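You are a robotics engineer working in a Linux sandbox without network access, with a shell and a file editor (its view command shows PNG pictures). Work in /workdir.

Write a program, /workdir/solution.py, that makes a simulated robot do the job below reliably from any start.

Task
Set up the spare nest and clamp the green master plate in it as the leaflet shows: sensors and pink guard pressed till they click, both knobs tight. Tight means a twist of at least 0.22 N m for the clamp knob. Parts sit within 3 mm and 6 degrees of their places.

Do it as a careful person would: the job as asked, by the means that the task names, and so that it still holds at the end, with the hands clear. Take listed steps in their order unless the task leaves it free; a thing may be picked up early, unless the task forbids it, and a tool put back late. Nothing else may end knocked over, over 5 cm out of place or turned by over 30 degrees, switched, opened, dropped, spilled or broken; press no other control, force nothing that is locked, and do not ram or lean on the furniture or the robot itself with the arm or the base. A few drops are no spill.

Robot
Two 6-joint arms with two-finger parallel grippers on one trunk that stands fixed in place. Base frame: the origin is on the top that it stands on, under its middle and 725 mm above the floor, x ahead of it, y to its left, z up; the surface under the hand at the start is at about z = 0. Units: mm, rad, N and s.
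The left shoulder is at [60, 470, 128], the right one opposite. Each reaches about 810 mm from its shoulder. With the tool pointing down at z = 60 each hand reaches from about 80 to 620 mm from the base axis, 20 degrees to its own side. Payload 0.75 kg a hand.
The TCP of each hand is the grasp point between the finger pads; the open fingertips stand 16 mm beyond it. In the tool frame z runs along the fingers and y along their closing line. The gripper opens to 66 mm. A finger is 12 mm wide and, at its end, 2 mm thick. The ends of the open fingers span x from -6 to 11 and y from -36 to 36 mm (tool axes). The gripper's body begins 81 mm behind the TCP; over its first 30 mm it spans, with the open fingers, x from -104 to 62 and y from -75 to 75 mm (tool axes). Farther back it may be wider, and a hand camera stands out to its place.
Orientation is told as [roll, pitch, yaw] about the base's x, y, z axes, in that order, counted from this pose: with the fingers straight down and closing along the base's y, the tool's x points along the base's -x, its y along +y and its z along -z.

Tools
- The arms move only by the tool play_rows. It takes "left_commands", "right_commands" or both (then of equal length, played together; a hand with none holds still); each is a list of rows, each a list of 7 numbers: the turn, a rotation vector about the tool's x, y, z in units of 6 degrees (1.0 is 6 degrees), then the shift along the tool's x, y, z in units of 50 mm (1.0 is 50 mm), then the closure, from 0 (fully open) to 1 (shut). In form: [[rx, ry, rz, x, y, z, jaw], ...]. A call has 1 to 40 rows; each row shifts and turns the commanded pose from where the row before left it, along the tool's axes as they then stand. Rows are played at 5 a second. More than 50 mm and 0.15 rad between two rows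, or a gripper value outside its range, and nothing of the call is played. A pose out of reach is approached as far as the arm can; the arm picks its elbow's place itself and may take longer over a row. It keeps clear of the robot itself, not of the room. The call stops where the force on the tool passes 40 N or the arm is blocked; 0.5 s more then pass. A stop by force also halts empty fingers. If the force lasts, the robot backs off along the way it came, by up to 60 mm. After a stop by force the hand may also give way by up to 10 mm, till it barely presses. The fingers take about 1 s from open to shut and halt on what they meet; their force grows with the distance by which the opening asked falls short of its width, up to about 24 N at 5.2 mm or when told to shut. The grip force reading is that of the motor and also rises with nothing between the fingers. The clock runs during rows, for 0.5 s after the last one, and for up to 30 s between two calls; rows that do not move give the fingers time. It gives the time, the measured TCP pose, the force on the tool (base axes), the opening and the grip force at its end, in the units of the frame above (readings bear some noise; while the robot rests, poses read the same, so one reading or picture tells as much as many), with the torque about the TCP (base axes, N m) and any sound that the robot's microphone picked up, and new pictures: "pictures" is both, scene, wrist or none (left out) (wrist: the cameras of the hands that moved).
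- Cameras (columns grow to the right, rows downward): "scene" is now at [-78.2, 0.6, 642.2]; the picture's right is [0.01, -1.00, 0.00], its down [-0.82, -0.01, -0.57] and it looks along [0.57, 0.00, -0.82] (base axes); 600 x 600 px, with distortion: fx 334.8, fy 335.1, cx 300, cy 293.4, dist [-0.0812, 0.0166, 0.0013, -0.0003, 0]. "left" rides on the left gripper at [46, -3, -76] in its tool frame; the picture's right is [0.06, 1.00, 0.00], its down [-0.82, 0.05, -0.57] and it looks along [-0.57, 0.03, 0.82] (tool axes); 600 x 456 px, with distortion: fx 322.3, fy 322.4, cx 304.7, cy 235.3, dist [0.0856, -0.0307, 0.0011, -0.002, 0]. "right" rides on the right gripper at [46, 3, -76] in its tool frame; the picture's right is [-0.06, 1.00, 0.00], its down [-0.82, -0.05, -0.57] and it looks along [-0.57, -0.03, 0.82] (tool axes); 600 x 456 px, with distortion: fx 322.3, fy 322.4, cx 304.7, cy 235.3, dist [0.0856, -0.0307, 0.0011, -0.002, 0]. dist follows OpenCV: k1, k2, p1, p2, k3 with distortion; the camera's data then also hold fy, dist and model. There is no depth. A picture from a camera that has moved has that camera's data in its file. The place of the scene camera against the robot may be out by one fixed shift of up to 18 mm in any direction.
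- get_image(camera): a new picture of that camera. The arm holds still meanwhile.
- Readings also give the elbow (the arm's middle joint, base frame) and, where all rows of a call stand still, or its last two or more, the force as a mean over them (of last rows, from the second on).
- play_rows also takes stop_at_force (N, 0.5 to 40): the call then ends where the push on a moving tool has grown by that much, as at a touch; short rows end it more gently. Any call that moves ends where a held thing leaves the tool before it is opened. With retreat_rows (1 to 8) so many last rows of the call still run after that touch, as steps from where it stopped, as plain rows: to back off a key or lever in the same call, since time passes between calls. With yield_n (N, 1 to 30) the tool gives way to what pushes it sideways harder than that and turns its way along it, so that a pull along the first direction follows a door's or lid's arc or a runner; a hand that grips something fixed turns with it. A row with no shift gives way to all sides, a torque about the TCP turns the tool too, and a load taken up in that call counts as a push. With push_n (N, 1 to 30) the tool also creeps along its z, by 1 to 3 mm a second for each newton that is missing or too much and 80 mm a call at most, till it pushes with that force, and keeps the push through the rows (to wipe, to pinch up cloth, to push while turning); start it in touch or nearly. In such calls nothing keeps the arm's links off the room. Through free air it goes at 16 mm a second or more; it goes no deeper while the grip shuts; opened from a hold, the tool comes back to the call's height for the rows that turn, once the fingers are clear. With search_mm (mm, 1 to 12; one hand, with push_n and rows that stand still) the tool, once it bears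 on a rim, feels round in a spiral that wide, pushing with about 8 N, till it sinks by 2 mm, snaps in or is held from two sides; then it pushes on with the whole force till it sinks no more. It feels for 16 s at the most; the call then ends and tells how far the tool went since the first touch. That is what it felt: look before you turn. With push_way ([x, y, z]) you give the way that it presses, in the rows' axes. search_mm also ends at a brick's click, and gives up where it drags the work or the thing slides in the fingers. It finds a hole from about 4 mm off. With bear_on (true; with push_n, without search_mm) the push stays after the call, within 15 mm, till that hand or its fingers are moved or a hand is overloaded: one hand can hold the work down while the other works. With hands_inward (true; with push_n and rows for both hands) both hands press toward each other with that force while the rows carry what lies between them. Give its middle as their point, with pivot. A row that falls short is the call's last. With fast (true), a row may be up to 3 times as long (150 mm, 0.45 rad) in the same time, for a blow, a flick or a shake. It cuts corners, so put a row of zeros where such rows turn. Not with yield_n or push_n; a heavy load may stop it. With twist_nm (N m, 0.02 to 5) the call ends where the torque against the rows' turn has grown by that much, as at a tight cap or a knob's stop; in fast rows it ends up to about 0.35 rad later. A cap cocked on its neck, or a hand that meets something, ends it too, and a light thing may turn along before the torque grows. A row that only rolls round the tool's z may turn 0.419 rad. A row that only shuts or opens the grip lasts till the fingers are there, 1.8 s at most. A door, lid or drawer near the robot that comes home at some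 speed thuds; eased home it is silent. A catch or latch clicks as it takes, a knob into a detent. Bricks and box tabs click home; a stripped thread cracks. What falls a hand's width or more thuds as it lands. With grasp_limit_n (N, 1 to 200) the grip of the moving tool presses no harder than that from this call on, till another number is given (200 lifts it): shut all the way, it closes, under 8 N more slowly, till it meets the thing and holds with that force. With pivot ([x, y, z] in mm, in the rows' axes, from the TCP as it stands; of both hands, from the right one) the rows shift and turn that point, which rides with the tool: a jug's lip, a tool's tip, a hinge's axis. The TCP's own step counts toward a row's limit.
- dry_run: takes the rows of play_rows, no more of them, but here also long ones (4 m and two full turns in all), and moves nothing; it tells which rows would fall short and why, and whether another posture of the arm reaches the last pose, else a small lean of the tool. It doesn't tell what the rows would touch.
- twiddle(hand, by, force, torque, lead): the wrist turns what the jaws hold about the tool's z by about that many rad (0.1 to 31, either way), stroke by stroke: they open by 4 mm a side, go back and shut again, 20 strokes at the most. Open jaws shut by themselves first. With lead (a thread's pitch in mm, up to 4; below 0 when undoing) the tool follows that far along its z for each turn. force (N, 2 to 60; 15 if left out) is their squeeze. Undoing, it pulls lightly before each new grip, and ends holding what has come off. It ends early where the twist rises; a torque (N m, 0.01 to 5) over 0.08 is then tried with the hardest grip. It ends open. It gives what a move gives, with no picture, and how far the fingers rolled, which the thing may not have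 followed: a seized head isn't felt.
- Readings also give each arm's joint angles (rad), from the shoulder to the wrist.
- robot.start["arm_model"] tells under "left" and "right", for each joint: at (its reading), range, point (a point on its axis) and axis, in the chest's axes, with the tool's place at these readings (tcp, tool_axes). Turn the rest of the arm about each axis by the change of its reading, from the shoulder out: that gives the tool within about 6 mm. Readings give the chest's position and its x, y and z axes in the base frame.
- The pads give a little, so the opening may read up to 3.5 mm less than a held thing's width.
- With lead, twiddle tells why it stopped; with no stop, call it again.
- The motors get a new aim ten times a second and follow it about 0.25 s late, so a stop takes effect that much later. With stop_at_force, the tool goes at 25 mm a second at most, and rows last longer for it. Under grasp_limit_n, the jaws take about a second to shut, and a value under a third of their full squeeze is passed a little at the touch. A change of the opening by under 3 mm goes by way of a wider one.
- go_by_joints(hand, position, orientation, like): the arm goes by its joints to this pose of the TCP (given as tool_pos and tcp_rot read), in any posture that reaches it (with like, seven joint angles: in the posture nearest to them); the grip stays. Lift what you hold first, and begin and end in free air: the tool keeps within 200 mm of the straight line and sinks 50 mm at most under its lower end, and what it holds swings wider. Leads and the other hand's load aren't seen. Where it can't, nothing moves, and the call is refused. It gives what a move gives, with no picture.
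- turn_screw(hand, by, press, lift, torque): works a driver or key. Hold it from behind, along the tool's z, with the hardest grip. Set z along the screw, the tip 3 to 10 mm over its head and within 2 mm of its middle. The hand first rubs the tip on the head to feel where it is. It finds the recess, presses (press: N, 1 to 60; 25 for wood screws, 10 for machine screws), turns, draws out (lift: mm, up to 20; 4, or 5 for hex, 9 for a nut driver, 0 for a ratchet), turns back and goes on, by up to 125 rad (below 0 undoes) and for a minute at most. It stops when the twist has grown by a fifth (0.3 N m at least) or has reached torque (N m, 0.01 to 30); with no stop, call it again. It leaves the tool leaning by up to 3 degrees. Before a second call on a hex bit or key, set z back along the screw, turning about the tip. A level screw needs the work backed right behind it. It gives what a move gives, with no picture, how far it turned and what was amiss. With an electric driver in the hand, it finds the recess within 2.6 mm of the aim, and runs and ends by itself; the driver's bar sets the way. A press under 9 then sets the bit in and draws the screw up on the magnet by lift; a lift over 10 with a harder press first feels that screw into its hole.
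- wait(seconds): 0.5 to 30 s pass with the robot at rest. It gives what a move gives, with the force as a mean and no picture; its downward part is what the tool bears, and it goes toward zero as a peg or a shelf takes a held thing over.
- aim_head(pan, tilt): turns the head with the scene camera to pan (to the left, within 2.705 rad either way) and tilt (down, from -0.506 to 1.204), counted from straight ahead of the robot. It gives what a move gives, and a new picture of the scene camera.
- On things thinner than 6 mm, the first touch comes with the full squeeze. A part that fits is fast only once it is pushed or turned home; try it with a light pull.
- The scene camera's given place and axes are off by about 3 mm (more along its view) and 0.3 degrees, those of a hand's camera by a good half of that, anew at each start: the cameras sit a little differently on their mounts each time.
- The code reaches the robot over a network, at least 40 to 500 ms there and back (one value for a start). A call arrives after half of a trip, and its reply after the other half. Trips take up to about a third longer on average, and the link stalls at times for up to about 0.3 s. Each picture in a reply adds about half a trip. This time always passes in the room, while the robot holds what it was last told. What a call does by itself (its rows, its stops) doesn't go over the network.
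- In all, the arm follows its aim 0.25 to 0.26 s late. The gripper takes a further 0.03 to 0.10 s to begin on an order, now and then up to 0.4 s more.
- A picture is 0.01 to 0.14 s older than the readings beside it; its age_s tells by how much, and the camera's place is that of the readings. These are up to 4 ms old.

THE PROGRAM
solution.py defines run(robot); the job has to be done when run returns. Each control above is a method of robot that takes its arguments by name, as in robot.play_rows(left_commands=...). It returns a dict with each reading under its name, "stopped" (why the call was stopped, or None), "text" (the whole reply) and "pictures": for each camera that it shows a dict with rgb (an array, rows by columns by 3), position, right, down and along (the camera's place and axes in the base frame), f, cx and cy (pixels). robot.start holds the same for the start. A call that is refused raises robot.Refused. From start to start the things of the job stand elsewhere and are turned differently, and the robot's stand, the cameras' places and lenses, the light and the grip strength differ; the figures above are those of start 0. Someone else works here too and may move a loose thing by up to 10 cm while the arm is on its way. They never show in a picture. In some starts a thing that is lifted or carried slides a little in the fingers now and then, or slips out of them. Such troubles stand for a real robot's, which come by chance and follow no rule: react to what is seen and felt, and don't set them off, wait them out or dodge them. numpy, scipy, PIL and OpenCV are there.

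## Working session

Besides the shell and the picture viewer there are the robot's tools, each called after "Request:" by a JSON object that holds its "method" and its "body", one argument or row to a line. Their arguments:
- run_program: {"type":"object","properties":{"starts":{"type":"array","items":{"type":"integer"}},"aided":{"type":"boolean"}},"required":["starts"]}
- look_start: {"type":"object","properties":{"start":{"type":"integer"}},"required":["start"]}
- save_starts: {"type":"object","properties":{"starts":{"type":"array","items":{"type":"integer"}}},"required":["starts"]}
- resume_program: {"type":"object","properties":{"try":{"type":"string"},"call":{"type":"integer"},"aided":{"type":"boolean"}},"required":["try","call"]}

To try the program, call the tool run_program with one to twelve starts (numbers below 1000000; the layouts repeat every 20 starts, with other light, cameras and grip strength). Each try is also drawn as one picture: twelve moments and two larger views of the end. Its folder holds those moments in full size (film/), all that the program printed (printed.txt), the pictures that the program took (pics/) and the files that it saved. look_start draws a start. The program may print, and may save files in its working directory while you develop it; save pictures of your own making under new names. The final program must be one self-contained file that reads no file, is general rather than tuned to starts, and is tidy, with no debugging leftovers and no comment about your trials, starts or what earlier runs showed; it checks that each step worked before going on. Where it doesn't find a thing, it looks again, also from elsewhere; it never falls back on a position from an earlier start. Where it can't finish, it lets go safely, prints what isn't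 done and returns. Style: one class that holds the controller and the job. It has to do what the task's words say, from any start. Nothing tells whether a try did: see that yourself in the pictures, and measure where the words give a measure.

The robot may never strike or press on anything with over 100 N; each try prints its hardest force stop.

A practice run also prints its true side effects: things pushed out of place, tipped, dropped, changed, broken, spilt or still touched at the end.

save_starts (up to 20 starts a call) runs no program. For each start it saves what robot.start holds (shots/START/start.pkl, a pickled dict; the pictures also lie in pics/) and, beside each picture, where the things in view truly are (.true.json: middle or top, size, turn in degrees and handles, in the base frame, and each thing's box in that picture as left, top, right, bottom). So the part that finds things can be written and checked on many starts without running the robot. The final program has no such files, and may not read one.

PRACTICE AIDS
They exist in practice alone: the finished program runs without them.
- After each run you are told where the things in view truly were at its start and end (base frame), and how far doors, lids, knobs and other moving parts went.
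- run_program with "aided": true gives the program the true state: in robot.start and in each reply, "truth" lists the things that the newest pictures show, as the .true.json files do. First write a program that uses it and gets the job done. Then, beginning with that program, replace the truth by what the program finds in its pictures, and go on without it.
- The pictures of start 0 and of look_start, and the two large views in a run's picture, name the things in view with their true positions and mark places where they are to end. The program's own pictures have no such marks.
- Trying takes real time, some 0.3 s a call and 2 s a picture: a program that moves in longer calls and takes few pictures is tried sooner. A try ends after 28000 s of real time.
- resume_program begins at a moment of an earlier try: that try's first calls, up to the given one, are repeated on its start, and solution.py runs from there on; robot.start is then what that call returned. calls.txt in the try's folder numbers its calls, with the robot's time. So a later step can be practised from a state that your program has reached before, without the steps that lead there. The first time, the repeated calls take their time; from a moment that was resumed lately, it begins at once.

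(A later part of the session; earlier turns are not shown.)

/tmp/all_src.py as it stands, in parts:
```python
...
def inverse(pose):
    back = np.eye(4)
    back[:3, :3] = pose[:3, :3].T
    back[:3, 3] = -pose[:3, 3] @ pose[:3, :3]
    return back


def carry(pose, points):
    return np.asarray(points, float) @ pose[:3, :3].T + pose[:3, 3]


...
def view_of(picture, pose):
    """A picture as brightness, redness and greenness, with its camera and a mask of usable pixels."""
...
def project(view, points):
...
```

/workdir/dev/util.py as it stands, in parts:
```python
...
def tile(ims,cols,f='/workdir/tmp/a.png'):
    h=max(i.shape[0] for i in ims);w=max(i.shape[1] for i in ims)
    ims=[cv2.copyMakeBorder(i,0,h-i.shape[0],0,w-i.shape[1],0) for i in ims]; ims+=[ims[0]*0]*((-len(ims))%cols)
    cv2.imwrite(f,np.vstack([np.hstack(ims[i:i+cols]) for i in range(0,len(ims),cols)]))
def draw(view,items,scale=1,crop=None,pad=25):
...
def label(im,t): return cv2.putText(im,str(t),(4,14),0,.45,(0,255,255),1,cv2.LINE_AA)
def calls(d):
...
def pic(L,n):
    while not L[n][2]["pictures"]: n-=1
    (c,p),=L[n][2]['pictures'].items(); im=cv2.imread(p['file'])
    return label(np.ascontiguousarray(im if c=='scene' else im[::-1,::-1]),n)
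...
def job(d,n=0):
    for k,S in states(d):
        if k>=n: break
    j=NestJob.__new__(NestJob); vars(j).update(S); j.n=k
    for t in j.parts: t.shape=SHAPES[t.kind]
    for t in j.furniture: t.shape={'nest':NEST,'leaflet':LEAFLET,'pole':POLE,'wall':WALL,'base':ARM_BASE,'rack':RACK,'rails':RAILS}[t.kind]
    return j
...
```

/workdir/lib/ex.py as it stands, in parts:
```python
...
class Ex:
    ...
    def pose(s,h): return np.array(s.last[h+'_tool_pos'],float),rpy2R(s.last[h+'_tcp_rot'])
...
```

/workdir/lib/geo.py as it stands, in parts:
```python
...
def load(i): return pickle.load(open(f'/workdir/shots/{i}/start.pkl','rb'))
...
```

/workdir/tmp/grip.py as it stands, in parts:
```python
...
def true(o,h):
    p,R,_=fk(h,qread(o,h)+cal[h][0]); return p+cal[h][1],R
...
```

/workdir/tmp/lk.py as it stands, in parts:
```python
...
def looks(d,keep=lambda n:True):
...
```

```bash
cd /workdir; cat src/a_math.py | sed -n 1,141p | head -150; cat tmp/seg.sh tmp/sh.py tmp/lk.py tmp/t1.py
```

```text
"""Sets up the spare nest and clamps the master plate in it, in the order of the leaflet.

Units are mm, rad, N and s. Poses are 4 x 4 matrices. The work frame is the robot's base frame
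as the scene camera sees it, with the bench at z = 0. Both arms are calibrated on the nest's own
markings, and every part is measured with the hand cameras before and after it is moved.
"""
from itertools import chain, product
from types import SimpleNamespace

import cv2
import numpy as np
from scipy.optimize import least_squares
from scipy.spatial.transform import Rotation

# ---------------------------------------------------------------------------- poses

UP = np.array([0.0, 0.0, 1.0])


def shift(x=0.0, y=0.0, z=0.0):
    pose = np.eye(4)
    pose[:3, 3] = x, y, z
    return pose


def turn(x=0.0, y=0.0, z=0.0):
    """The pose that turns by this rotation vector."""
    pose = np.eye(4)
    pose[:3, :3] = cv2.Rodrigues(np.array([x, y, z], float))[0]
    return pose


def inverse(pose):
    back = np.eye(4)
    back[:3, :3] = pose[:3, :3].T
    back[:3, 3] = -pose[:3, 3] @ pose[:3, :3]
    return back


def carry(pose, points):
    return np.asarray(points, float) @ pose[:3, :3].T + pose[:3, 3]


def rotation_vector(matrix):
    return Rotation.from_matrix(matrix[:3, :3]).as_rotvec()


def nudged(pose, step):
    """The pose shifted by step[:3] and turned about its own origin by step[3:], in outer axes."""
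    moved = turn(*step[3:]) @ pose
    moved[:3, 3] = pose[:3, 3] + step[:3]
    return moved


def difference(pose, origin):
    """The step that nudges origin to pose."""
    return np.r_[pose[:3, 3] - origin[:3, 3], rotation_vector(pose[:3, :3] @ origin[:3, :3].T)]


def unit(vector):
    return vector / (np.linalg.norm(vector, axis=-1, keepdims=True) + 1e-12)


def heading(pose):
    return np.arctan2(pose[1, 0], pose[0, 0])


# ---------------------------------------------------------------------------- arms

HANDS = ("right", "left")
OTHER = {"right": "left", "left": "right"}
TOOL_DOWN = np.diag([-1.0, 1.0, -1.0, 1.0])
UPPER_ARM, FOREARM, HAND_LENGTH = np.array([59.5, 0.0, 300.0]), 300.0, 199.7
JOINT_LOW = np.array([-2.9, -1.6, 0.45, -2.9, 0.2, -2.9])
JOINT_HIGH = np.array([2.9, 1.15, 2.95, 2.9, 2.12, 2.9])
SMALLEST_MOVE = np.array([0.3, 3.0, 1.5, 0.5, 0.5, 0.5]) / 1000
FULL_OPENING = 66.0


def arm_frames(shoulder, q):
    """The frames of the upper arm, the forearm and the tool."""
    upper = shift(*shoulder) @ turn(z=q[0]) @ turn(y=q[1])
    fore = upper @ shift(*UPPER_ARM) @ turn(y=q[2])
    tool = fore @ shift(z=FOREARM) @ turn(z=q[3]) @ turn(y=q[4]) @ turn(z=q[5]) @ shift(z=HAND_LENGTH)
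    return upper, fore, tool


def joints_for(shoulder, tool):
    """The joint angles (elbow up) for one or many tool poses; stretched where out of reach."""
    x, y, z = np.moveaxis(tool[..., :3, 3] - HAND_LENGTH * tool[..., :3, 2] - shoulder, -1, 0)
    upper, crook = np.linalg.norm(UPPER_ARM), np.arctan2(UPPER_ARM[0], UPPER_ARM[2])
    bend = np.arccos(np.clip((x * x + y * y + z * z - upper ** 2 - FOREARM ** 2) / (2 * upper * FOREARM), -1, 1))
    waist = np.arctan2(y, x)
    pitch = np.arctan2(np.hypot(x, y), z) + bend - np.arctan2(FOREARM * np.sin(bend), upper + FOREARM * np.cos(bend))
    across = np.stack([-np.sin(waist), np.cos(waist), 0 * waist], -1)
    along = np.stack([np.cos(waist) * np.sin(pitch), np.sin(waist) * np.sin(pitch), np.cos(pitch)], -1)
    rest = np.stack([np.cross(across, along), across, along], -2) @ tool[..., :3, :3]
    return np.stack([waist, pitch - bend - crook, bend + crook, np.arctan2(rest[..., 1, 2], rest[..., 0, 2]),
                     np.arccos(np.clip(rest[..., 2, 2], -1, 1)), np.arctan2(rest[..., 2, 1], -rest[..., 2, 0])], -1)


def weight_torques(q):
    """Roughly what the arm's own weight asks of each joint, in N m."""
    hand = 0.8 * (np.sin(q[1] + q[2]) * np.cos(q[4]) + np.cos(q[1] + q[2]) * np.sin(q[4]) * np.cos(q[3]))
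    elbow = 4.0 * np.sin(q[1] + q[2]) + hand
    return np.array([0, 7.1 * np.sin(q[1] + 0.196) + elbow, elbow, 0, hand, 0])


def dead_band(q):
    """By how much the command must lead each joint to move it backwards and forwards."""
    load = weight_torques(q)
    backwards = np.array([-2, -12 - 4.2 * load[1], -15, -3.5, -4 - 6 * load[4], -2.5])
    forwards = np.array([2, 3 - 0.75 * load[1], 3, 3.5, 4 - 6 * load[4], 2.5])
    return backwards / 1000, forwards / 1000


def at_ease(q):
    """The command under which the arm stays at these joint angles and presses on nothing."""
    return q + np.mean(dead_band(q), 0)


# An arm's errors: joint zeros, bending under load, the shoulder's place, the camera's seat.
ERROR_SPREAD = np.r_[[0.03, 0.02, 0.02, 0.05, 0.05, 0.05], [0.001, 0.002, 0.005],
                     [12, 12, 8], [0.1, 0.1, 0.1], [0.003, 0.003, 0.003]]


def joint_errors(errors, q):
    return errors[:6] + np.array([0, errors[6], errors[7], 0, errors[8], 0]) * (weight_torques(q) - [0, 7, 4, 0, 0, 0])


def true_tool(shoulder, errors, q):
    return arm_frames(shoulder + errors[9:12], q + joint_errors(errors, q))[2]


def tool_reading(reply, hand):
    pose = np.eye(4)
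    pose[:3, :3] = Rotation.from_euler("xyz", reply[hand + "_tcp_rot"]).as_matrix()
    pose[:3, 3] = reply[hand + "_tool_pos"]
    return pose @ TOOL_DOWN


#!/bin/sh
# seg.sh run from to
awk -v a=$2 -v b=$3 '$1>=a && $1<=b' /workdir/runs/$1/notes.txt | cut -c1-${4:-150}
import sys; sys.path.insert(0,'/workdir/dev')
from util import *
# sh.py RUN n1 n2 ... : picture + dbg overlays
d='/workdir/runs/'+sys.argv[1]; L=calls(d); ims=[]
for n in map(int,sys.argv[2:]):
    while not L[n][2]['pictures']: n-=1
    row=[cv2.resize(pic(L,n),(447,340))]+[cv2.imread(f) for f in sorted(glob.glob(f'{d}/dbg_{n:04d}_*.jpg'))]
    ims.append(np.hstack(row))
tile(ims,1)
exec(open('/workdir/dev/util.py').read())
def looks(d,keep=lambda n:True):
    L=calls(d); f=open(d+'/looks.pkl','rb')
    while True:
        try: n,hand,pose,tool,op,nest,parts,held=pickle.load(f)
        except EOFError: break
        if not keep(n): continue
        p=dict(L[n][2]['pictures'][hand]); p['rgb']=cv2.imread(p['file'])[...,::-1]
        v=view_of(p,pose); mask_fingers(v,tool,op)
        yield SimpleNamespace(n=n,hand=hand,view=v,tool=tool,opening=op,nest=nest,parts=parts,held=held)
exec(open('/workdir/tmp/lk.py').read())
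# 1: observe with the new 'dropped' on the pictures after the loss; 2: seat check there
for run,n0,n1,kind in (('020_start110',588,640,'collar'),('020_start117',702,745,'knob')):
    for l in looks('/workdir/runs/'+run):
        if n0<=l.n<=n1:
            j=job(run,n0); seat=[s for s in j.open_seats() if s.kind==kind][0]
            k=KINDS[kind]; part=thing_of(kind,k.shape,seat.pose,RAISED); j.look=lambda h:l.view; fit=j.measure_seated(l.hand,part,seat,10)
            old=list(j.parts); j.observe(l.hand,l.view,True)
            print(run,l.n,'range %.0f'%np.linalg.norm(l.view.pose[:3,3]-seat.pose[:3,3]),'seat fit %.2f %d'%(fit.share/k.clarity,fit.count),fit.step[:3],[(p.kind,p.pose[:3,3].round(),round(p.quality,2)) for p in j.parts if not any(p is o for o in old)])
```

```bash
cd /workdir; for s in 121 125 126 127 128 130 132 134 135 136 137 138; do echo "== $s"; grep -E "DROP|SETBACK|END" runs/021_start$s/notes.txt | cut -c1-130 | awk '{k=$2 $3 $4 $5 $6 $7 $8 $9; if (k!=p) print; p=k}' | head -14; done
```

```text
== 121
68 DROPS [np.str_('pillar'), np.str_('guard'), np.str_('finger')]
357 DROPPED pillar [368.37 -71.45 157.  ]
358 SETBACK the pillar has slipped out of the fingers [399.99 -86.11 152.85]
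448 SETBACK the finger has slipped out of the fingers [ 147.07 -210.18   71.18]
478 DROPPED finger [333.39 -76.38 138.92]
479 SETBACK the finger has slipped out of the fingers [399.62 -76.57 138.53]
743 END ['finger', 'finger', 'collar', 'collar', 'knob', 'knob', 'guard']
== 125
71 DROPS [np.str_('plate'), np.str_('guard'), np.str_('finger')]
96 SETBACK the sensor did not go into its seat [438.02  -7.96  46.2 ]
401 DROPPED plate [412.31 169.69 122.8 ]
402 SETBACK the plate has slipped out of the fingers [409.23  38.2  124.45]
408 SETBACK the plate no longer lies as it did [302.01 196.22 105.52]
622 END ['plate', 'finger', 'finger', 'collar', 'collar', 'knob', 'knob', 'guard']
== 126
63 DROPS [np.str_('pin'), np.str_('finger'), np.str_('guard')]
199 DROPPED pin [445.9  -57.12 121.94]
200 SETBACK the pin has slipped out of the fingers [493.58 -35.87  81.62]
240 SETBACK the fingers closed to 24 mm on the pin [448.18 -56.7   37.95]
244 SETBACK the pin no longer lies as it did [446.99 -59.69  91.9 ]
468 DROPPED finger [350.74 -45.42 139.23]
469 SETBACK the finger has slipped out of the fingers [409.76 -76.45 138.54]
680 DROPPED guard [306.3   16.9  131.22]
681 SETBACK the guard has slipped out of the fingers [405.3   57.16 126.29]
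718 END []
== 127
67 DROPS [np.str_('pin'), np.str_('finger'), np.str_('collar')]
175 DROPPED pin [423.04 -88.36 136.95]
176 SETBACK the pin has slipped out of the fingers [500.93 -55.08  83.76]
221 SETBACK the left arm was stopped: stopped in row 4 (left hand): the held thing left the tool; the commanded pose is now the me
459 DROPPED finger [ 435.07 -148.57  136.15]
460 SETBACK the finger has slipped out of the fingers [414.34 -92.68 137.01]
557 SETBACK there is no way to move the finger [ 440.16 -103.94  178.56]
567 SETBACK the finger no longer lies as it did [468.62 -91.16 123.59]
637 SETBACK the finger does not sit in its seat [391.85 178.87 151.59]
667 SETBACK the finger did not go into its seat [418.03 166.55 136.63]
727 DROPPED collar [ 374.1  -121.56  137.81]
728 SETBACK the collar has slipped out of the fingers [415.2  -95.43 139.  ]
893 END []
== 128
55 DROPS [np.str_('pin'), np.str_('collar'), np.str_('finger')]
171 DROPPED pin [445.46 -73.08 126.92]
172 SETBACK the pin has slipped out of the fingers [497.06 -33.    84.83]
231 SETBACK the fingers closed to 0 mm on the pin [ 441.27 -141.38   37.31]
246 SETBACK the right arm was stopped: stopped in row 15 (right hand): the held thing left the tool; the commanded pose is now the
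511 DROPPED finger [338.89 124.38 138.01]
512 SETBACK the finger has slipped out of the fingers [412.53 186.84 138.15]
583 DROPPED collar [388.73 170.02 137.99]
584 SETBACK the collar has slipped out of the fingers [411.94 192.46 138.99]
756 END []
== 130
96 DROPS [np.str_('plate'), np.str_('knob'), np.str_('collar')]
394 SETBACK the pillar no longer lies as it did [ 349.75 -331.92   76.33]
445 DROPPED plate [420.78 107.61 119.22]
446 SETBACK the plate has slipped out of the fingers [417.29  42.24 121.78]
452 SETBACK there is no way to move the plate [449.25 143.35 148.74]
571 END ['plate', 'finger', 'finger', 'collar', 'collar', 'knob', 'knob', 'guard']
== 132
62 DROPS [np.str_('pin'), np.str_('finger'), np.str_('collar')]
229 DROPPED pin [433.68 -57.19 140.59]
230 SETBACK the pin has slipped out of the fingers [504.36 -32.59  92.87]
279 SETBACK the fingers closed to 25 mm on the pin [433.93 -52.1   40.74]
288 SETBACK the fingers closed to 24 mm on the pin [433.34 -52.81  39.72]
292 SETBACK the pin no longer lies as it did [430.18 -57.14  87.76]
532 DROPPED finger [376.23 -73.81 138.75]
533 SETBACK the finger has slipped out of the fingers [417.76 -76.53 140.  ]
790 END ['finger', 'finger', 'collar', 'collar', 'knob', 'knob', 'guard']
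== 134
61 DROPS [np.str_('plate'), np.str_('guard'), np.str_('knob')]
368 DROPPED plate [396.24 243.52 120.91]
369 SETBACK the plate has slipped out of the fingers [391.27  54.37 123.35]
375 SETBACK the plate no longer lies as it did [416.22 288.81 105.4 ]
594 END ['plate', 'finger', 'finger', 'collar', 'collar', 'knob', 'knob', 'guard']
== 135
53 DROPS [np.str_('short block'), np.str_('knob'), np.str_('guard')]
127 DROPPED short block [337.26  66.91  82.26]
133 SETBACK the right arm was stopped: stopped in row 4 (right hand): the force on the tool passed its limit at 40 N (the readings
142 SETBACK the short block no longer lies as it did [ 322.33 -480.31   83.99]
227 SETBACK the fingers closed to 0 mm on the pin [ 633.1  -454.67   34.76]
231 SETBACK the pin no longer lies as it did [ 629.35 -452.04   83.49]
616 SETBACK the fingers closed to 0 mm on the knob [139.91 -90.43  28.8 ]
620 SETBACK the knob no longer lies as it did [140.58 -88.76  77.75]
639 DROPPED knob [390.22 161.59 154.35]
640 SETBACK the knob has slipped out of the fingers [412.81 174.51 152.9 ]
910 END ['knob', 'knob', 'guard']
== 136
64 DROPS [np.str_('post'), np.str_('finger'), np.str_('knob')]
192 SETBACK the right arm was stopped: stopped in row 6 (right hand): the held thing left the tool; the commanded pose is now the 
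248 DROPPED post [539.52  12.42  94.91]
249 SETBACK the post has slipped out of the fingers [540.83  24.82  97.14]
364 SETBACK there is no way to move the post [512.93  99.89 128.62]
502 END ['post', 'pillar', 'pillar', 'plate', 'finger', 'finger', 'collar', 'collar', 'knob', 'knob', 'guard']
== 137
52 DROPS [np.str_('pin'), np.str_('guard'), np.str_('collar')]
200 DROPPED pin [443.98 -72.14 111.41]
201 SETBACK the pin has slipped out of the fingers [486.55 -47.26  85.25]
595 DROPPED collar [383.42 -91.96 136.33]
596 SETBACK the collar has slipped out of the fingers [401.1  -81.66 136.4 ]
736 DROPPED guard [358.61  23.9  124.56]
737 SETBACK the guard has slipped out of the fingers [393.43  49.77 121.26]
765 END []
== 138
66 DROPS [np.str_('pin'), np.str_('collar'), np.str_('knob')]
220 DROPPED pin [ 463.99 -103.5   100.53]
221 SETBACK the pin has slipped out of the fingers [484.3  -47.33  82.85]
240 SETBACK the fingers closed to 24 mm on the pin [ 461.03 -112.68   39.07]
257 SETBACK the pin did not go into its seat [458.63 -77.07  48.39]
266 SETBACK the pin no longer lies as it did [ 457.29 -109.48   93.15]
285 SETBACK the right arm was stopped: stopped in row 9 (right hand): the held thing left the tool; the commanded pose is now the 
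369 SETBACK there is no way to move the pin [ 459.11 -110.93  127.07]
491 END ['pin', 'post', 'post', 'pillar', 'pillar', 'plate', 'finger', 'finger', 'collar', 'collar', 'knob', 'knob', 'guard']
```

```bash
cd /workdir; ls runs/021_start132 | grep -v dbg_; ls runs/021_start132/film; cat src/b_shapes.py | sed -n 60,192p
```

```text
calls.pkl
calls.txt
film
film.png
looks.pkl
notes.txt
pics
printed.txt
solution.py
states.pkl
00_0s.png
01_57s.png
02_108s.png
03_187s.png
04_298s.png
05_465s.png
06_723s.png
07_893s.png
08_1099s.png
09_1242s.png
10_1476s.png
11_1652s.png
    return whole


def turned(profile, colour=None, x=0.0, y=0.0):
    """A turned body from its (radius, height) corners, foot first."""
    profile = np.array([(0, profile[0][1]), *profile, (0, profile[-1][1])], float)
    slopes = unit(np.diff(profile, axis=0))
    rims = []
    for (radius, z), below, above in zip(profile[1:-1], slopes, slopes[1:]):
        if below @ above < 0.85:
            out = spokes(int(12 + 2 * radius))
            faces = [out * slope[1] - UP * slope[0] for slope in (below, above)]
            rims.append(creases([x, y, z] + radius * out, np.cross(UP, out), *faces))
    cones = [(1, x, y, z0, z1, r0, r1) for (r0, z0), (r1, z1) in zip(profile, profile[1:]) if z1 > z0]
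    return shape_of(cones, rims, colour)


def box(length, width, height, colour=None, x=0.0, y=0.0, bevel=0.0):
    foot, rise, edges = corners(x, y, bevel, length / 2 - bevel, width / 2 - bevel), (height - 2 * bevel) * UP, []
    sides = np.array([[0, -1, 0], [1, 0, 0], [0, 1, 0], [-1, 0, 0]], float)
    for i, (a, b) in enumerate(zip(foot, np.roll(foot, -1, 0))):
        edges += [line(a, b, sides[i], -UP), line(a + rise, b + rise, sides[i], UP), line(a, a + rise, sides[i], sides[i - 1])]
    return shape_of([(0, x, y, 0, height, length / 2, width / 2)], edges, colour)


def bores(height, *holes):
    """The mouths of holes (x, radius) that go right through."""
    return shape_of(marks=[ring(x, 0, z, radius, face=face)
                           for x, radius in holes for z, face in ((height, UP), (0, -UP))])


def distance(shape, points):
    """How far points (in the shape's axes) lie outside the shape; negative inside."""
    is_round, x, y, foot, top, a, b = shape.solids.T
    dx, dy, z = np.abs(points[..., :1] - x), np.abs(points[..., 1:2] - y), points[..., 2:]
    radius = a + (b - a) * np.clip((z - foot) / (top - foot), 0, 1)
    gaps = np.stack([np.where(is_round, np.hypot(dx, dy) - radius, dx - a),
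                     np.where(is_round, -np.inf, dy - b), np.maximum(foot - z, z - top)])
    return (np.linalg.norm(np.maximum(gaps, 0), axis=0) + np.minimum(gaps.max(0), 0)).min(-1)


def surface_points(shape):
    sides = [side for eye in 1000 * spokes(3) for side in limbs(shape, eye)]
    return np.r_[shape.hull, np.concatenate([shape.creases, *sides])[::2, 0]]


def limbs(shape, eye):
    """The lines along which the round solids turn out of sight."""
    lines = []
    for _, x, y, foot, top, a, b in shape.solids[(shape.solids[:, 0] > 0) & (shape.solids[:, 4] > shape.solids[:, 3] + 4)]:
        grazing = (a + (b - a) * (eye[2] - foot) / (top - foot)) / (np.hypot(eye[0] - x, eye[1] - y) + 1e-9)
        if abs(grazing) < 0.95:
            for angle in np.arctan2(eye[1] - y, eye[0] - x) + np.arccos(grazing) * np.array([-1, 1]):
                out = np.array([np.cos(angle), np.sin(angle), 0])
                ends = [x, y, foot] + a * out, [x, y, top] + b * out
                lines.append(line(*ends, unit(eye - ends[0]), unit(eye - ends[0]), spacing=2.5))
    return lines


# ---------------------------------------------------------------------------- the kit

NEST_TOP, NEST_FLOOR = 16.0, 5.0
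SOCKETS = [(35.1, -45.0), (-50.0, -35.0)]
POCKETS = {"long block": (90.0, 54.8, 7.3, 36.3), "medium block": (7.0, 67.8, 9.3, 28.3),
           "short block": (-77.0, 77.7, 11.3, 20.3)}
PIN_HOLES = [(94.9, -95.6), (-116.0, -95.6), (-116.0, 21.3)]
POST_HOLES = [(127.5, 49.8), (127.5, -40.1)]
STUD_X, STUD_Y, DOWEL_Y, STUD_TOP = 10.0, 132.1, 157.1, 86.0
PLATE_SEAT, PLATE_TOP = (4.3, -0.2, 54.0), 4.8
SLOT_ANGLES = [-0.3, 29.5, -30.0, -44.2, -59.0, -89.7, -134.6, -150.0, 180.4, 149.0, 135.4, 119.4]


def nest_shape():
    marks = [polygon(corners(0, 0, NEST_TOP, 144.9, 175.0), DARKER),
             ring(-80, 143, NEST_TOP, 21.65, DARKER), ring(-80, 143, NEST_TOP, 24.0, BRIGHTER)]
    marks += [polygon(corners(x, y, NEST_TOP, a, b), BRIGHTER) for x, y, a, b in POCKETS.values()]
    marks += [ring(x, y, NEST_TOP, 10.4, LESS_RED) for x, y in SOCKETS]
    marks += [ring(x, y, NEST_TOP, 5.05, BRIGHTER) for x, y in PIN_HOLES]
    marks += [ring(x, y, NEST_TOP, 3.9, BRIGHTER) for x, y in POST_HOLES]
    marks += [ring(x, y, NEST_TOP, radius, tone) for x, y, _ in corners(0.3, 0, 0, 127.3, 158.2)
              for radius, tone in ((2.3, BRIGHTER), (5.7, DARKER))]
    studs = [turned([(3.7, NEST_TOP), (3.7, STUD_TOP - 0.8), (3.0, STUD_TOP)], "grey", STUD_X, side * STUD_Y)
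             for side in (-1, 1)]
    dowels = [shape_of([(1, STUD_X, side * DOWEL_Y, NEST_TOP, 72.5, 3.0, 3.0)], colour="grey") for side in (-1, 1)]
    return joined(shape_of([(0, 0, 0, 0, NEST_TOP, 145, 175)], marks, "grey"), *studs, *dowels)


def plate_shape():
    """The master plate, with its origin under the boss."""
    rim = [(113.7, -111.2), (113.7, 111.5), (-209.3, 111.5), (-209.3, 76.3), (-132.1, 76.3), (-132.1, -111.2)]
    marks = [polygon(np.array([(x, y, PLATE_TOP + 1.1) for x, y in rim]), ANY_TONE), ring(-81.2, 0.8, PLATE_TOP + 1, 7.4, DARKER)]
    marks += [ring(x - PLATE_SEAT[0], y - PLATE_SEAT[1], PLATE_TOP, 5.1) for x, y in PIN_HOLES]
    marks += [ring(x, y, PLATE_TOP, 2.8, BRIGHTER) for x, y in ((36.6, 72.3), (18.0, 72.5), (37.8, 41.1), (18.2, 40.8))]
    marks += [polygon(carry(turn(z=np.radians(angle)), corners(48.5, 0, PLATE_TOP, 11, 0.9)), BRIGHTER)[np.r_[:6, 8:14]]
              for angle in SLOT_ANGLES]
    sheet = shape_of([(0, -9.2, 0.15, 0, PLATE_TOP, 122.9, 111.35), (0, -170.7, 93.9, 0, PLATE_TOP, 38.6, 17.6)], marks, "green")
    return joined(sheet, turned([(7.3, PLATE_TOP), (4.3, PLATE_TOP + 2.6), (3.7, PLATE_TOP + 10.4)], "green"))


NEST = nest_shape()
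NEST_FACE = shape_of([(0, 0, 0, NEST_TOP - 0.1, NEST_TOP, 145, 175)], colour="grey")
PLATE_SPACE = shape_of([(0, 0, 0, NEST_TOP + 4, 80, 140, 170), (0, -185, 94, 0, 80, 50, 48)])
NEST_MARKS = shape_of([(0, x, y, NEST_TOP - 0.1, NEST_TOP, a, b) for x, y, a, b in POCKETS.values()]
                      + [(1, x, y, NEST_TOP - 0.1, NEST_TOP, 6, 6) for x, y in SOCKETS + PIN_HOLES + POST_HOLES]
                      + [(1, x, y, NEST_TOP - 0.1, NEST_TOP, 6, 6) for x, y, _ in corners(0.3, 0, 0, 127.3, 158.2)]
                      + [(1, -80, 143, NEST_TOP - 0.1, NEST_TOP, 25, 25), (0, -134, 0, NEST_TOP - 0.1, NEST_TOP, 9, 100)] + NEST.solids[1:].tolist())
SHAPES = {
    "sensor": joined(turned([(4.5, 0), (5, 1), (5, 11), (8.85, 11), (8.85, 15.8)], "grey"), turned([(8.85, 15.8), (8.85, 44.6)], "orange")),
    "long block": box(72, 14, 50, "grey", bevel=0.65),
    "medium block": box(56, 18, 50, "grey", bevel=0.65),
    "short block": box(40, 22, 50, "grey", bevel=0.65),
    "pin": turned([(4.7, 0), (4.7, 11), (13.5, 11), (13.5, 13.5), (7.25, 13.5), (7.25, 49), (4.2, 49), (4.2, 54.3), (1.5, 58.4)], "grey"),
    "post": turned([(2.8, 0), (3.7, 1.75), (3.7, 11), (8, 11), (8, 56.2), (2.95, 71)], "grey"),
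    "pillar": joined(box(53, 24, 43, "black"), bores(43, (-12.5, 4.5), (12.5, 4.5))),
    "plate": plate_shape(),
    "finger": joined(box(71, 22, 10, "red", bevel=0.15), bores(10, (0, 4.5), (25, 3.5))),
    "collar": joined(turned([(11, 0), (11, 9)], "brass"), bores(9, (0, 4.4))),
    "knob": turned([(8.4, 0), (8.4, 15.7), (16.9, 15.7), (16.9, 27.7), (13.2, 30.3)], "black"),
    "guard": joined(turned([(12.7, 0), (12.7, 17.7), (10.7, 21.6)], "pink"), shape_of(marks=[ring(0, 0, 0, 5, BRIGHTER, -UP)])),
}


RACK = box(122, 238, 15, "dark")
WALL = box(200, 1700, 900, "grey", x=100)
RAILS = box(210, 190, 36, x=-9)
LEAFLET = joined(box(190, 424, 3, "grey", x=245), box(30, 424, 270, "grey", x=335),
                 shape_of([(0, 164 + 10.6 * tier, 0, 18 * tier, 18 * tier + 18, 10, 211) for tier in range(15)]))
LEAFLET_SIDES = shape_of(marks=[line((153, -210, 6), (304, -210, 263), tone=DARKER), line((304, 210, 263), (153, 210, 6), tone=DARKER)])
SILL_DEPTH, SILL_HEIGHT = 58.0, 272.0
POLE = turned([(58, 0), (58, 25), (42, 25), (42, 260)])
ARM_BASE = turned([(108, 0), (108, 15), (75, 15), (75, 175)])
# The colours of parts, each with the least half width of a patch that could be a part.
PART_COLOURS = {"orange": 5.5, "red": 4.0, "pink": 6.0, "brass": 3.0, "green": np.inf, "black": 6.0, "grey": 3.5}
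```

```bash
cd /workdir; export OMP_NUM_THREADS=1; cat > tmp/near.py <<'E'
exec(open('/workdir/tmp/lk.py').read())
def near(run,n0,P,k=3,size=300,r=60):
    out=[]
    f=open('/workdir/runs/'+run+'/looks.pkl','rb'); C=[]
    while True:
        try: n,hand,pose,*_=pickle.load(f)
        except EOFError: break
        if n<n0: continue
        p=carry(inverse(pose),P)
        if p[2]>50 and abs(p[0]/p[2])<.7 and -.6<p[1]/p[2]<.1: C.append((np.linalg.norm(p),n))
    C.sort(); keep={n for _,n in C[:k]}
    for l in looks('/workdir/runs/'+run,lambda n:n in keep):
        rr=r*322/np.linalg.norm(l.view.pose[:3,3]-P)
        out.append(label(draw(l.view,[],size/2/rr,(np.array(P,float),rr)),'%s %d'%(run[-3:],l.n)))
    return out
if __name__=='__main__':
    ims=[]
    for run,n0,P in (('021_start132',533,(368,-86,43)),('021_start121',479,(345,-84,44)),('021_start135',640,(368,301,17)),('021_start136',249,(492,53,24)),('021_start138',290,(487,-147,11))):
        x=near(run,n0,P,4,280); ims+=x+[np.zeros((280,280,3),'u1')]*(4-len(x))
    tile(ims,4)
E
timeout 300 python tmp/near.py
```

```text
(no output)
```

View /workdir/tmp/a.png

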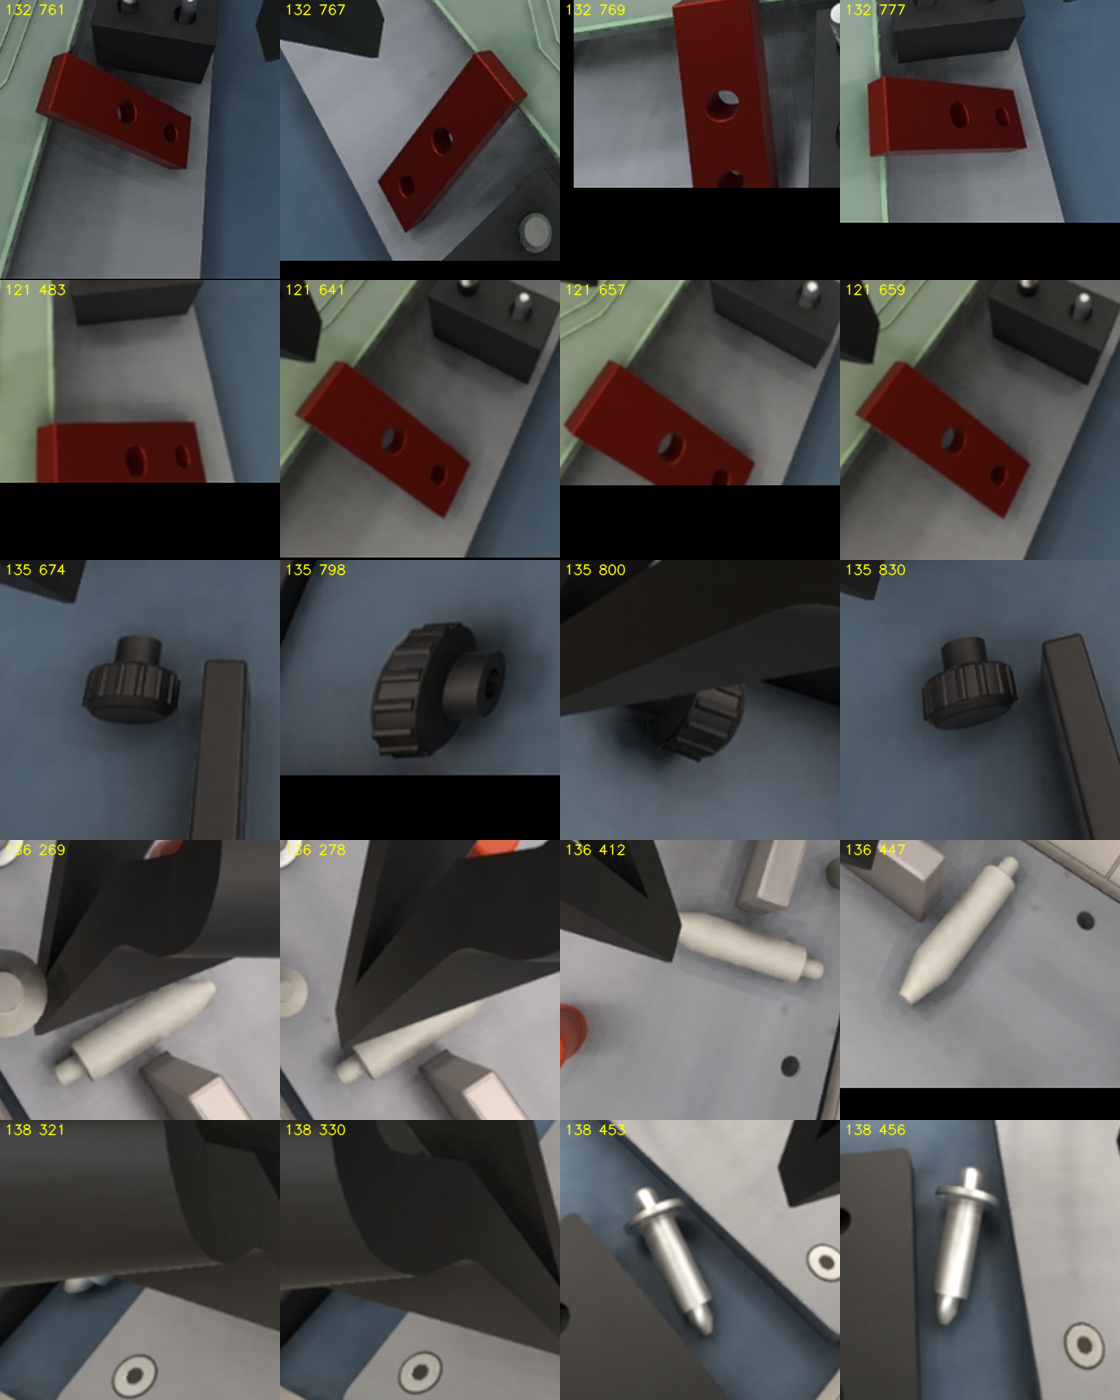

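```bash
cd /workdir; for f in runs/01[4-9]*/notes.txt runs/020*/notes.txt runs/021*/notes.txt; do awk -v f=$f '/PLAN/{p=$3" "$4} /DROPPED/{d=$1} /SETBACK/&&(/slipped/||/left the tool/){ if ($1-d>2) {n=split($0,a,"["); print substr(f,6,13),$1,p,"["a[n]} }' $f; done; cat runs/01[4-9]*/notes.txt runs/02*/notes.txt | grep -c PLAN; cat runs/01[4-9]*/notes.txt runs/02*/notes.txt | grep -c "PLAN plate"
```

```text
019_start6/no 664 knob right [421.09 -72.04 140.39]
019_start9/no 3662 knob right [ 320.28 -308.26   78.58]
019_start9/no 4535 finger right [ 326.95 -155.7   109.47]
019_start9/no 5947 finger right [ 323.26 -311.53   66.43]
019_start9/no 6345 finger right [ 249.13 -266.89   74.18]
019_start9/no 6571 finger right [202.03  31.36  67.95]
019_start9/no 7011 finger right [200.72  30.15  65.52]
019_start9/no 7650 finger right [ 321.53 -307.94   68.23]
020_start102/ 137 medium block [ 379.81 -349.84   83.98]
020_start102/ 165 short block [ 215.01 -194.36   82.95]
020_start110/ 586 collar right [418.34 -84.32 107.06]
020_start117/ 245 medium block [240.15   0.27  86.55]
020_start117/ 696 knob right [ 428.41 -102.16  125.42]
021_start121/ 448 finger right [ 147.07 -210.18   71.18]
021_start127/ 221 pin left [452.05 -37.99  49.95]
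021_start128/ 191 pin right [ 634.68 -373.28   86.45]
021_start128/ 246 pin right [332.7  -32.37 102.75]
021_start136/ 192 pin right [ 431.74 -455.72   83.36]
021_start138/ 285 pin right [ 553.71 -156.39  151.46]
1886
113
```

```bash
cd /workdir; export OMP_NUM_THREADS=1; cat > tmp/rails.py <<'E'
exec(open('/workdir/dev/util.py').read())
ims=[]
for run in sorted(glob.glob('/workdir/runs/021*'))+sorted(glob.glob('/workdir/runs/020*')):
    r=run.split('/')[-1]; L=calls(run)
    n0=[int(l.split()[0]) for l in open(run+'/notes.txt') if 'PLAN finger' in l]
    if not n0: continue
    N=[n for n,(a,k,o) in enumerate(L) if n>n0[0] and isinstance(o,dict) and 'scene' in o['pictures']]
    if not N: continue
    j=job(r,n0[0]); p=dict(L[N[0]][2]['pictures']['scene']); p['rgb']=cv2.imread(p['file'])[...,::-1]; v=view_of(p,j.scene_pose)
    R=[t for t in j.furniture if t.kind=='rails'][0].pose
    g=np.stack(np.meshgrid(np.arange(-160,160),np.arange(-160,160),[36.]),-1).reshape(-1,3)
    u=project(v,carry(R,g)).reshape(320,320,2).astype('f4')
    im=cv2.remap(np.ascontiguousarray(p['rgb'][...,::-1]),u[...,0],u[...,1],cv2.INTER_CUBIC)
    cv2.rectangle(im,(160-114,160-95),(160+96,160+95),(0,255,0)); ims.append(label(im,r))
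tile(ims[:12],4)
E
timeout 300 python tmp/rails.py; python - <<'E'
import json
for t in json.load(open('/workdir/shots/0/pics/000_scene.true.json'))['things']:
    if 'rail' in t['name'] or 'plate' in t['name'] or 'stand' in t['name']: print(t)
print(sorted({t['name'] for t in json.load(open('/workdir/shots/0/pics/000_scene.true.json'))['things']}))
E
```

```text
{'name': 'green master plate', 'centre': [366.0, 380.0, 48.0], 'size': [223.0, 323.0, 15.0], 'yaw': -90.0, 'tilt': 0, 'foot_top_z': [40.0, 55.0], 'box': [67, 226, 199, 341]}
['brass collar', 'clamp finger', 'clamp pillar', 'green master plate', 'guide post', 'long rest block', 'medium rest block', 'nest pin', 'orange sensor', 'short rest block']
```

View /workdir/tmp/a.png

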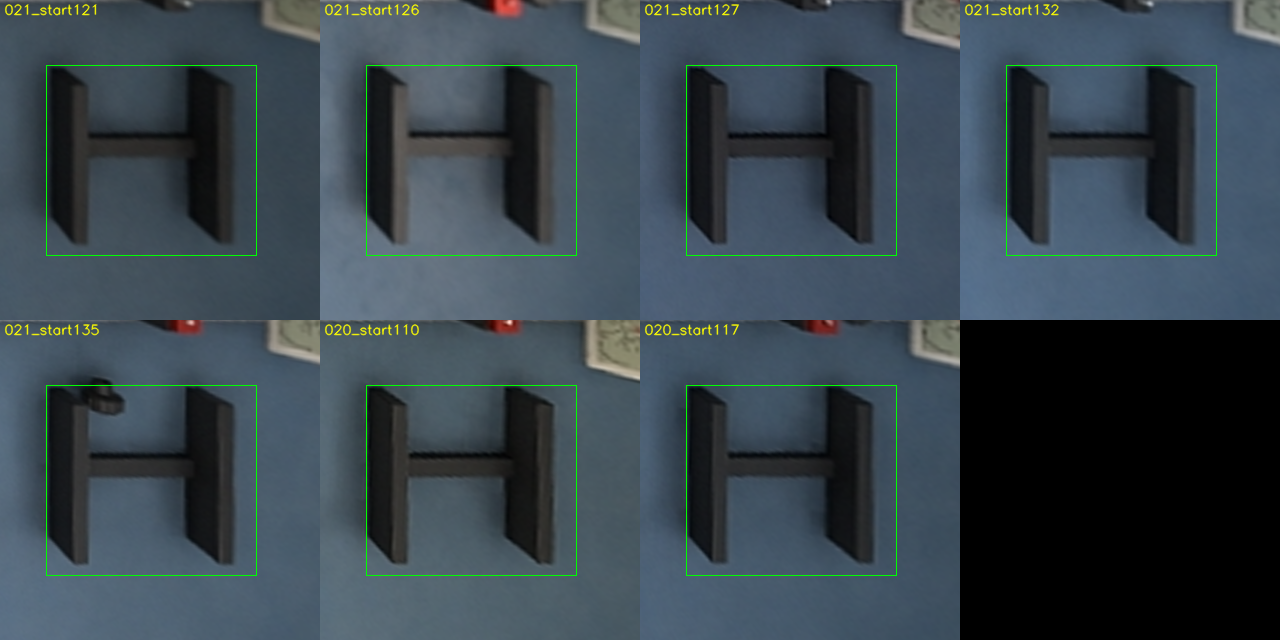

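```bash
cd /workdir; export OMP_NUM_THREADS=1; sh tmp/seg.sh 021_start138 221 372 170 | grep -v "seeds 0$" | head -70; sh tmp/seg.sh 021_start126 200 262 170 | grep -v "seeds 0$" | grep -v -E "nest nest|stirred|pushed|above"| head -40
```

```text
221 SETBACK the pin has slipped out of the fingers [484.3  -47.33  82.85]
225     nest nest share 1.00 n 91 step [0.94 1.01 1.51] [ 0.1  -0.02 -0.01]
225     sits pin share 0.03 n 5 step [0.15 0.13 2.29] [ 0.09 -0.11 -0.  ]
227     obs [348. -83. 254.] seeds 4 NEW pin[ 466. -109.    5.] q0.94 t0 GONE pin[ 329. -487.   -0.] q0.94 t0
229     obs [ 449. -296.  221.] seeds 1 NEW pin[ 633. -436.    0.] q0.68 t0 GONE pin[ 643. -434.   -0.] q0.62 t0
233     obs [ 610. -358.  209.] seeds 1 NEW post[ 526. -376.    5.] q0.82 t0 GONE post[ 527. -377.    5.] q0.88 t0
233 PLAN pin right cost 1.4 lean 15 15 w 15 [ 466. -109.    5.] [487. -54.   5.] seat True t 514 cpu 37
235     measure pin share 0.55 n 86 step [-5.27 -0.12  0.1 ] [ 0.03  0.04 -0.38]
239     pre [1.   0.75 1.15] [-0.35  0.34  0.05]
240 SETBACK the fingers closed to 24 mm on the pin [ 461.03 -112.68   39.07]
242 PLAN pin right cost 1.7 lean 10 10 w 15 [ 633. -436.    0.] [487. -54.   5.] seat True t 533 cpu 39
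244     measure pin share 0.81 n 129 step [-1.36  1.83  0.5 ] [ -0.02  -0.24 -11.37]
244     obs [ 658. -452.  161.] seeds 1
251     pre [ 0.21 -0.6  -2.42] [-0.27  0.32  0.08]
254     held pin share 0.60 n 53 step [ 0.23  0.03 -0.36] [ 0.06  0.08 -0.  ]
257     held pin share 0.17 n 15 step [-0.14  0.03 -0.08] [-0.02  0.2  -0.  ]
257     held pin share 0.24 n 22 step [ 0.09  0.01 -0.16] [0.01 1.27 0.  ]
257     nest nest share 0.62 n 41 step [ 1.47 -0.21  2.01] [-0.04 -0.04 -0.03]
257 SETBACK the pin did not go into its seat [458.63 -77.07  48.39]
260     held pin share 0.32 n 24 step [-0.35 -0.23 -0.05] [-0.17 -1.31 -0.02]
260     held pin share 0.29 n 22 step [-0.34 -0.22 -0.07] [-0.17 -1.25 -0.02]
264 PLAN pin right cost 2.1 lean 15 15 w 15 [ 461. -110.    5.] [487. -54.   5.] seat True t 588 cpu 42
266     measure pin share 0.06 n 9 step [-14.83 -12.14   0.  ] [-0.    0.    0.03]
266     obs [ 487. -166.  154.] seeds 0 GONE pin[ 461. -110.    5.] q0.47 t0
266 SETBACK the pin no longer lies as it did [ 457.29 -109.48   93.15]
269     nest nest share 0.70 n 358 step [0.94 0.62 1.96] [ 0.19  0.   -0.  ]
269     sits pin share 0.03 n 5 step [-0.12  0.2   2.45] [0.14 0.08 0.  ]
271     obs [ 460. -225.  264.] seeds 8 NEW pin[ 452. -145.   16.] q0.94 t100
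273     obs [ 218. -452.  191.] seeds 2 NEW collar[  96. -340.   -0.] q0.82 t0 pin[ 336. -466.   15.] q0.94 t100 GONE collar[  94. -344.   -0.] q0.88 t0 pin[ 332. -460.  
273 PLAN pin right cost 2.4 lean 15 15 w 15 [ 646. -285.    0.] [487. -54.   5.] seat True t 610 cpu 49
275     measure pin share 0.90 n 138 step [-3.73 -0.32  0.34] [ 0.09 -0.23 -5.45]
275     obs [ 664. -289.  174.] seeds 4 NEW post[ 524. -319.    5.] q0.74 t0 GONE post[ 527. -318.    5.] q0.84 t0
281     pre [-0.32 -1.94 -7.82] [-0.7   0.87 -0.11]
284     held pin share 0.65 n 60 step [-0.27 -0.01 -0.68] [0.09 0.84 0.02]
285 SETBACK the right arm was stopped: stopped in row 9 (right hand): the held thing left the tool; the commanded pose is now the measured one [ 553.71 -156.39  151.46]
288     nest nest share 0.77 n 369 step [1.22 0.33 1.95] [ 0.02 -0.09  0.  ]
288     sits pin share 0.04 n 6 step [ 1.41  1.11 -2.57] [ 1.69 -0.37 -0.  ]
290     obs [ 551. -284.  259.] seeds 3 NEW pin[ 598. -271.   16.] q0.83 t100 GONE pin[ 643. -285.    0.] q0.94 t0
294     obs [ 516. -395.  219.] seeds 1 NEW post[ 527. -316.    5.] q0.94 t0 GONE post[ 527. -315.    5.] q0.88 t0
294 PLAN pin right cost 13.5 lean 40 60 w 15 [ 336. -466.   15.] [ 330. -460.    0.] rest False t 651 cpu 54
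296     measure pin share 0.66 n 96 step [-0.04 -2.99 -0.21] [-0.   -0.01 -0.1 ]
301     pre [ 0.17 -0.2   1.27] [ 0.12 -0.27 -0.45]
304     held pin share 0.50 n 60 step [0.33 0.05 1.36] [-0.01  0.56  0.03]
306     held pin share 0.54 n 67 step [ 0.75  0.01 -1.08] [-0.04 -1.58  0.07]
310 PLAN pin right cost 1.7 lean 10 10 w 15 [ 330. -460.    0.] [487. -54.   5.] seat True t 683 cpu 56
312     measure pin share 0.77 n 121 step [-1.59 -1.54 -0.1 ] [ 0.15 -0.13 -0.14]
316     pre [ 0.32 -0.57 -0.82] [0.01 0.89 0.02]
319     held pin share 0.67 n 60 step [-0.34  0.17 -0.81] [0.14 0.07 0.02]
321     held pin share 0.60 n 53 step [-0.01 -0.05 -0.38] [-0.01 -0.16  0.  ]
321     nest nest share 0.65 n 124 step [1.17 0.21 1.46] [ 0.11 -0.04 -0.07]
325      above [-0.76  1.05 20.3 ] [ 0.72 -0.56 -0.04]
326      stirred [-0.55 -1.19 -0.14] [-0.41  0.34  0.01]
327      pushed [ 0.64 -0.5  -0.47] [ 0.27  0.03 -0.51]
330     nest nest share 0.79 n 168 step [1.01 0.23 1.59] [ 0.17 -0.05 -0.  ]
330     sits pin share 0.81 n 128 step [ 0.11  0.48 -1.23] [0.42 0.08 0.  ]
330 PLAN pin right cost 13.4 lean 15 15 w 15 [ 599. -268.   15.] [ 191. -240.   16.] rest False t 730 cpu 58
333     measure pin share 0.63 n 91 step [-1.61 -6.12 -0.13] [-0.02  0.   -0.1 ]
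338     pre [-0.77 -0.47 -1.33] [-0.14  0.13  0.3 ]
341     held pin share 0.57 n 46 step [ 0.28  0.01 -0.72] [ 0.01  0.5  -0.01]
344     held pin share 0.57 n 46 step [-0.08  0.03  0.3 ] [ 0.01  0.07 -0.02]
348 PLAN pin right cost 8.5 lean 55 45 w 15 [ 191. -240.   16.] [276. -55.   5.] seat True t 775 cpu 60
350     measure pin share 0.73 n 69 step [-1.64  5.66  0.49] [-0.   -0.   -0.67]
350     obs [ 319. -245.   71.] seeds 1
353     pre [-0.27  1.24  0.46] [-0.15  0.63 -0.06]
356     held pin share 0.58 n 49 step [ 0.17 -0.06 -0.14] [-0.03  0.86 -0.03]
358     held pin share 0.82 n 69 step [ 0.1  -0.03 -1.02] [-0.02 -0.65 -0.02]
358     nest nest share 0.91 n 41 step [ 2.78 -1.16  0.64] [ 0.01  0.01 -0.28]
362      above [-0.33 -1.2  14.03] [ 0.68 -0.64 -0.17]
363      stirred [ 0.39 -0.14  4.57] [ 0.58 -0.24 -0.38]
364      pushed [ 0.37  0.42 -0.77] [ 0.5  -0.05 -0.23]
200 SETBACK the pin has slipped out of the fingers [493.58 -35.87  81.62]
204     sits pin share 0.03 n 5 step [-0.01  0.29  2.47] [0.2  0.01 0.  ]
206     obs [ 513. -165.  265.] seeds 3 NEW pin[445. -60.   5.] q0.76 t0 GONE pin[ 217. -155.   -0.] q0.81 t0
210     obs [ 477. -137.  211.] seeds 4 NEW pin[454. -81.  32.] q0.68 t100 GONE pin[445. -60.   5.] q0.67 t0
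210 PLAN pin right cost 1.2 lean 10 10 w 15 [ 339. -171.   -0.] [494. -37.   5.] seat True t 489 cpu 38
212     measure pin share 0.81 n 128 step [ 0.73 -0.87 -0.09] [0.03 0.01 0.2 ]
212     obs [ 311. -185.  169.] seeds 0 GONE pin[454. -81.  32.] q0.46 t100
216     pre [-0.27 -0.08 -0.68] [-0.28  0.55  0.03]
219     held pin share 0.73 n 65 step [ 0.17 -0.13 -0.13] [-0.12 -0.   -0.02]
221     held pin share 0.77 n 65 step [-0.63  0.01 -0.53] [ 0.02 -1.58  0.  ]
228     sits pin share 0.69 n 110 step [-0.12 -0.19 -1.1 ] [0.09 0.26 0.  ]
230     obs [363. -37. 253.] seeds 2 NEW pin[449. -61.   5.] q0.94 t0
230 PLAN pin right cost 1.1 lean 5 5 w 15 [449. -61.   5.] [284.  81.   5.] seat True t 539 cpu 42
232     measure pin share 0.46 n 73 step [-1.89  1.93  0.02] [-0.03 -0.03  0.46]
239     pre [ 1.54 -0.56  2.71] [ 0.14 -0.39 -0.03]
240 SETBACK the fingers closed to 24 mm on the pin [448.18 -56.7   37.95]
242 PLAN pin right cost 1.3 lean 5 5 w 15 [447. -59.   5.] [284.  81.   5.] seat True t 564 cpu 42
244     measure pin share 0.24 n 38 step [14.66 -3.58 -0.01] [-0.01 -0.    0.17]
244     obs [500. -48. 166.] seeds 0 GONE pin[447. -59.   5.] q0.48 t0
244 SETBACK the pin no longer lies as it did [446.99 -59.69  91.9 ]
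247     obs [ 501. -166.  258.] seeds 3 NEW pin[453. -64.  32.] q0.94 t100
247 PLAN pin right cost 1.6 lean 15 15 w 15 [ 579. -183.   -0.] [284.  81.   5.] seat True t 579 cpu 45
249     measure pin share 0.83 n 126 step [-0.29 -0.18  0.05] [0.05 0.05 0.34]
254     pre [-0.6  -0.26  0.47] [-0.23  0.56  0.43]
257     held pin share 0.81 n 66 step [ 0.07 -0.2  -0.18] [-0.15  0.2  -0.03]
259     held pin share 0.70 n 57 step [-0.08  0.02  0.16] [-0.01  0.   -0.  ]
```

```bash
cd /workdir; export OMP_NUM_THREADS=1; cat > tmp/p2.py <<'E'
exec(open('/workdir/dev/util.py').read())
ims=[]
for run,ns in (('021_start138',(240,244,248,266,275,283)),('021_start126',(240,244,250)),('021_start132',(279,288,292)),('021_start127',(219,)),('021_start128',(231,238,244))):
    d='/workdir/runs/'+run; L=calls(d)
    for n in ns:
        while not L[n][2]['pictures']: n-=1
        F=sorted(glob.glob(f'{d}/dbg_{n:04d}_*.jpg'))
        im=cv2.imread(F[0]) if F else cv2.resize(pic(L,n),(340,340))
        ims.append(cv2.putText(cv2.resize(im,(300,300)),run[-3:],(4,290),0,.5,(0,255,255)))
tile(ims,4)
E
timeout 300 python tmp/p2.py
```

```text
(no output)
```

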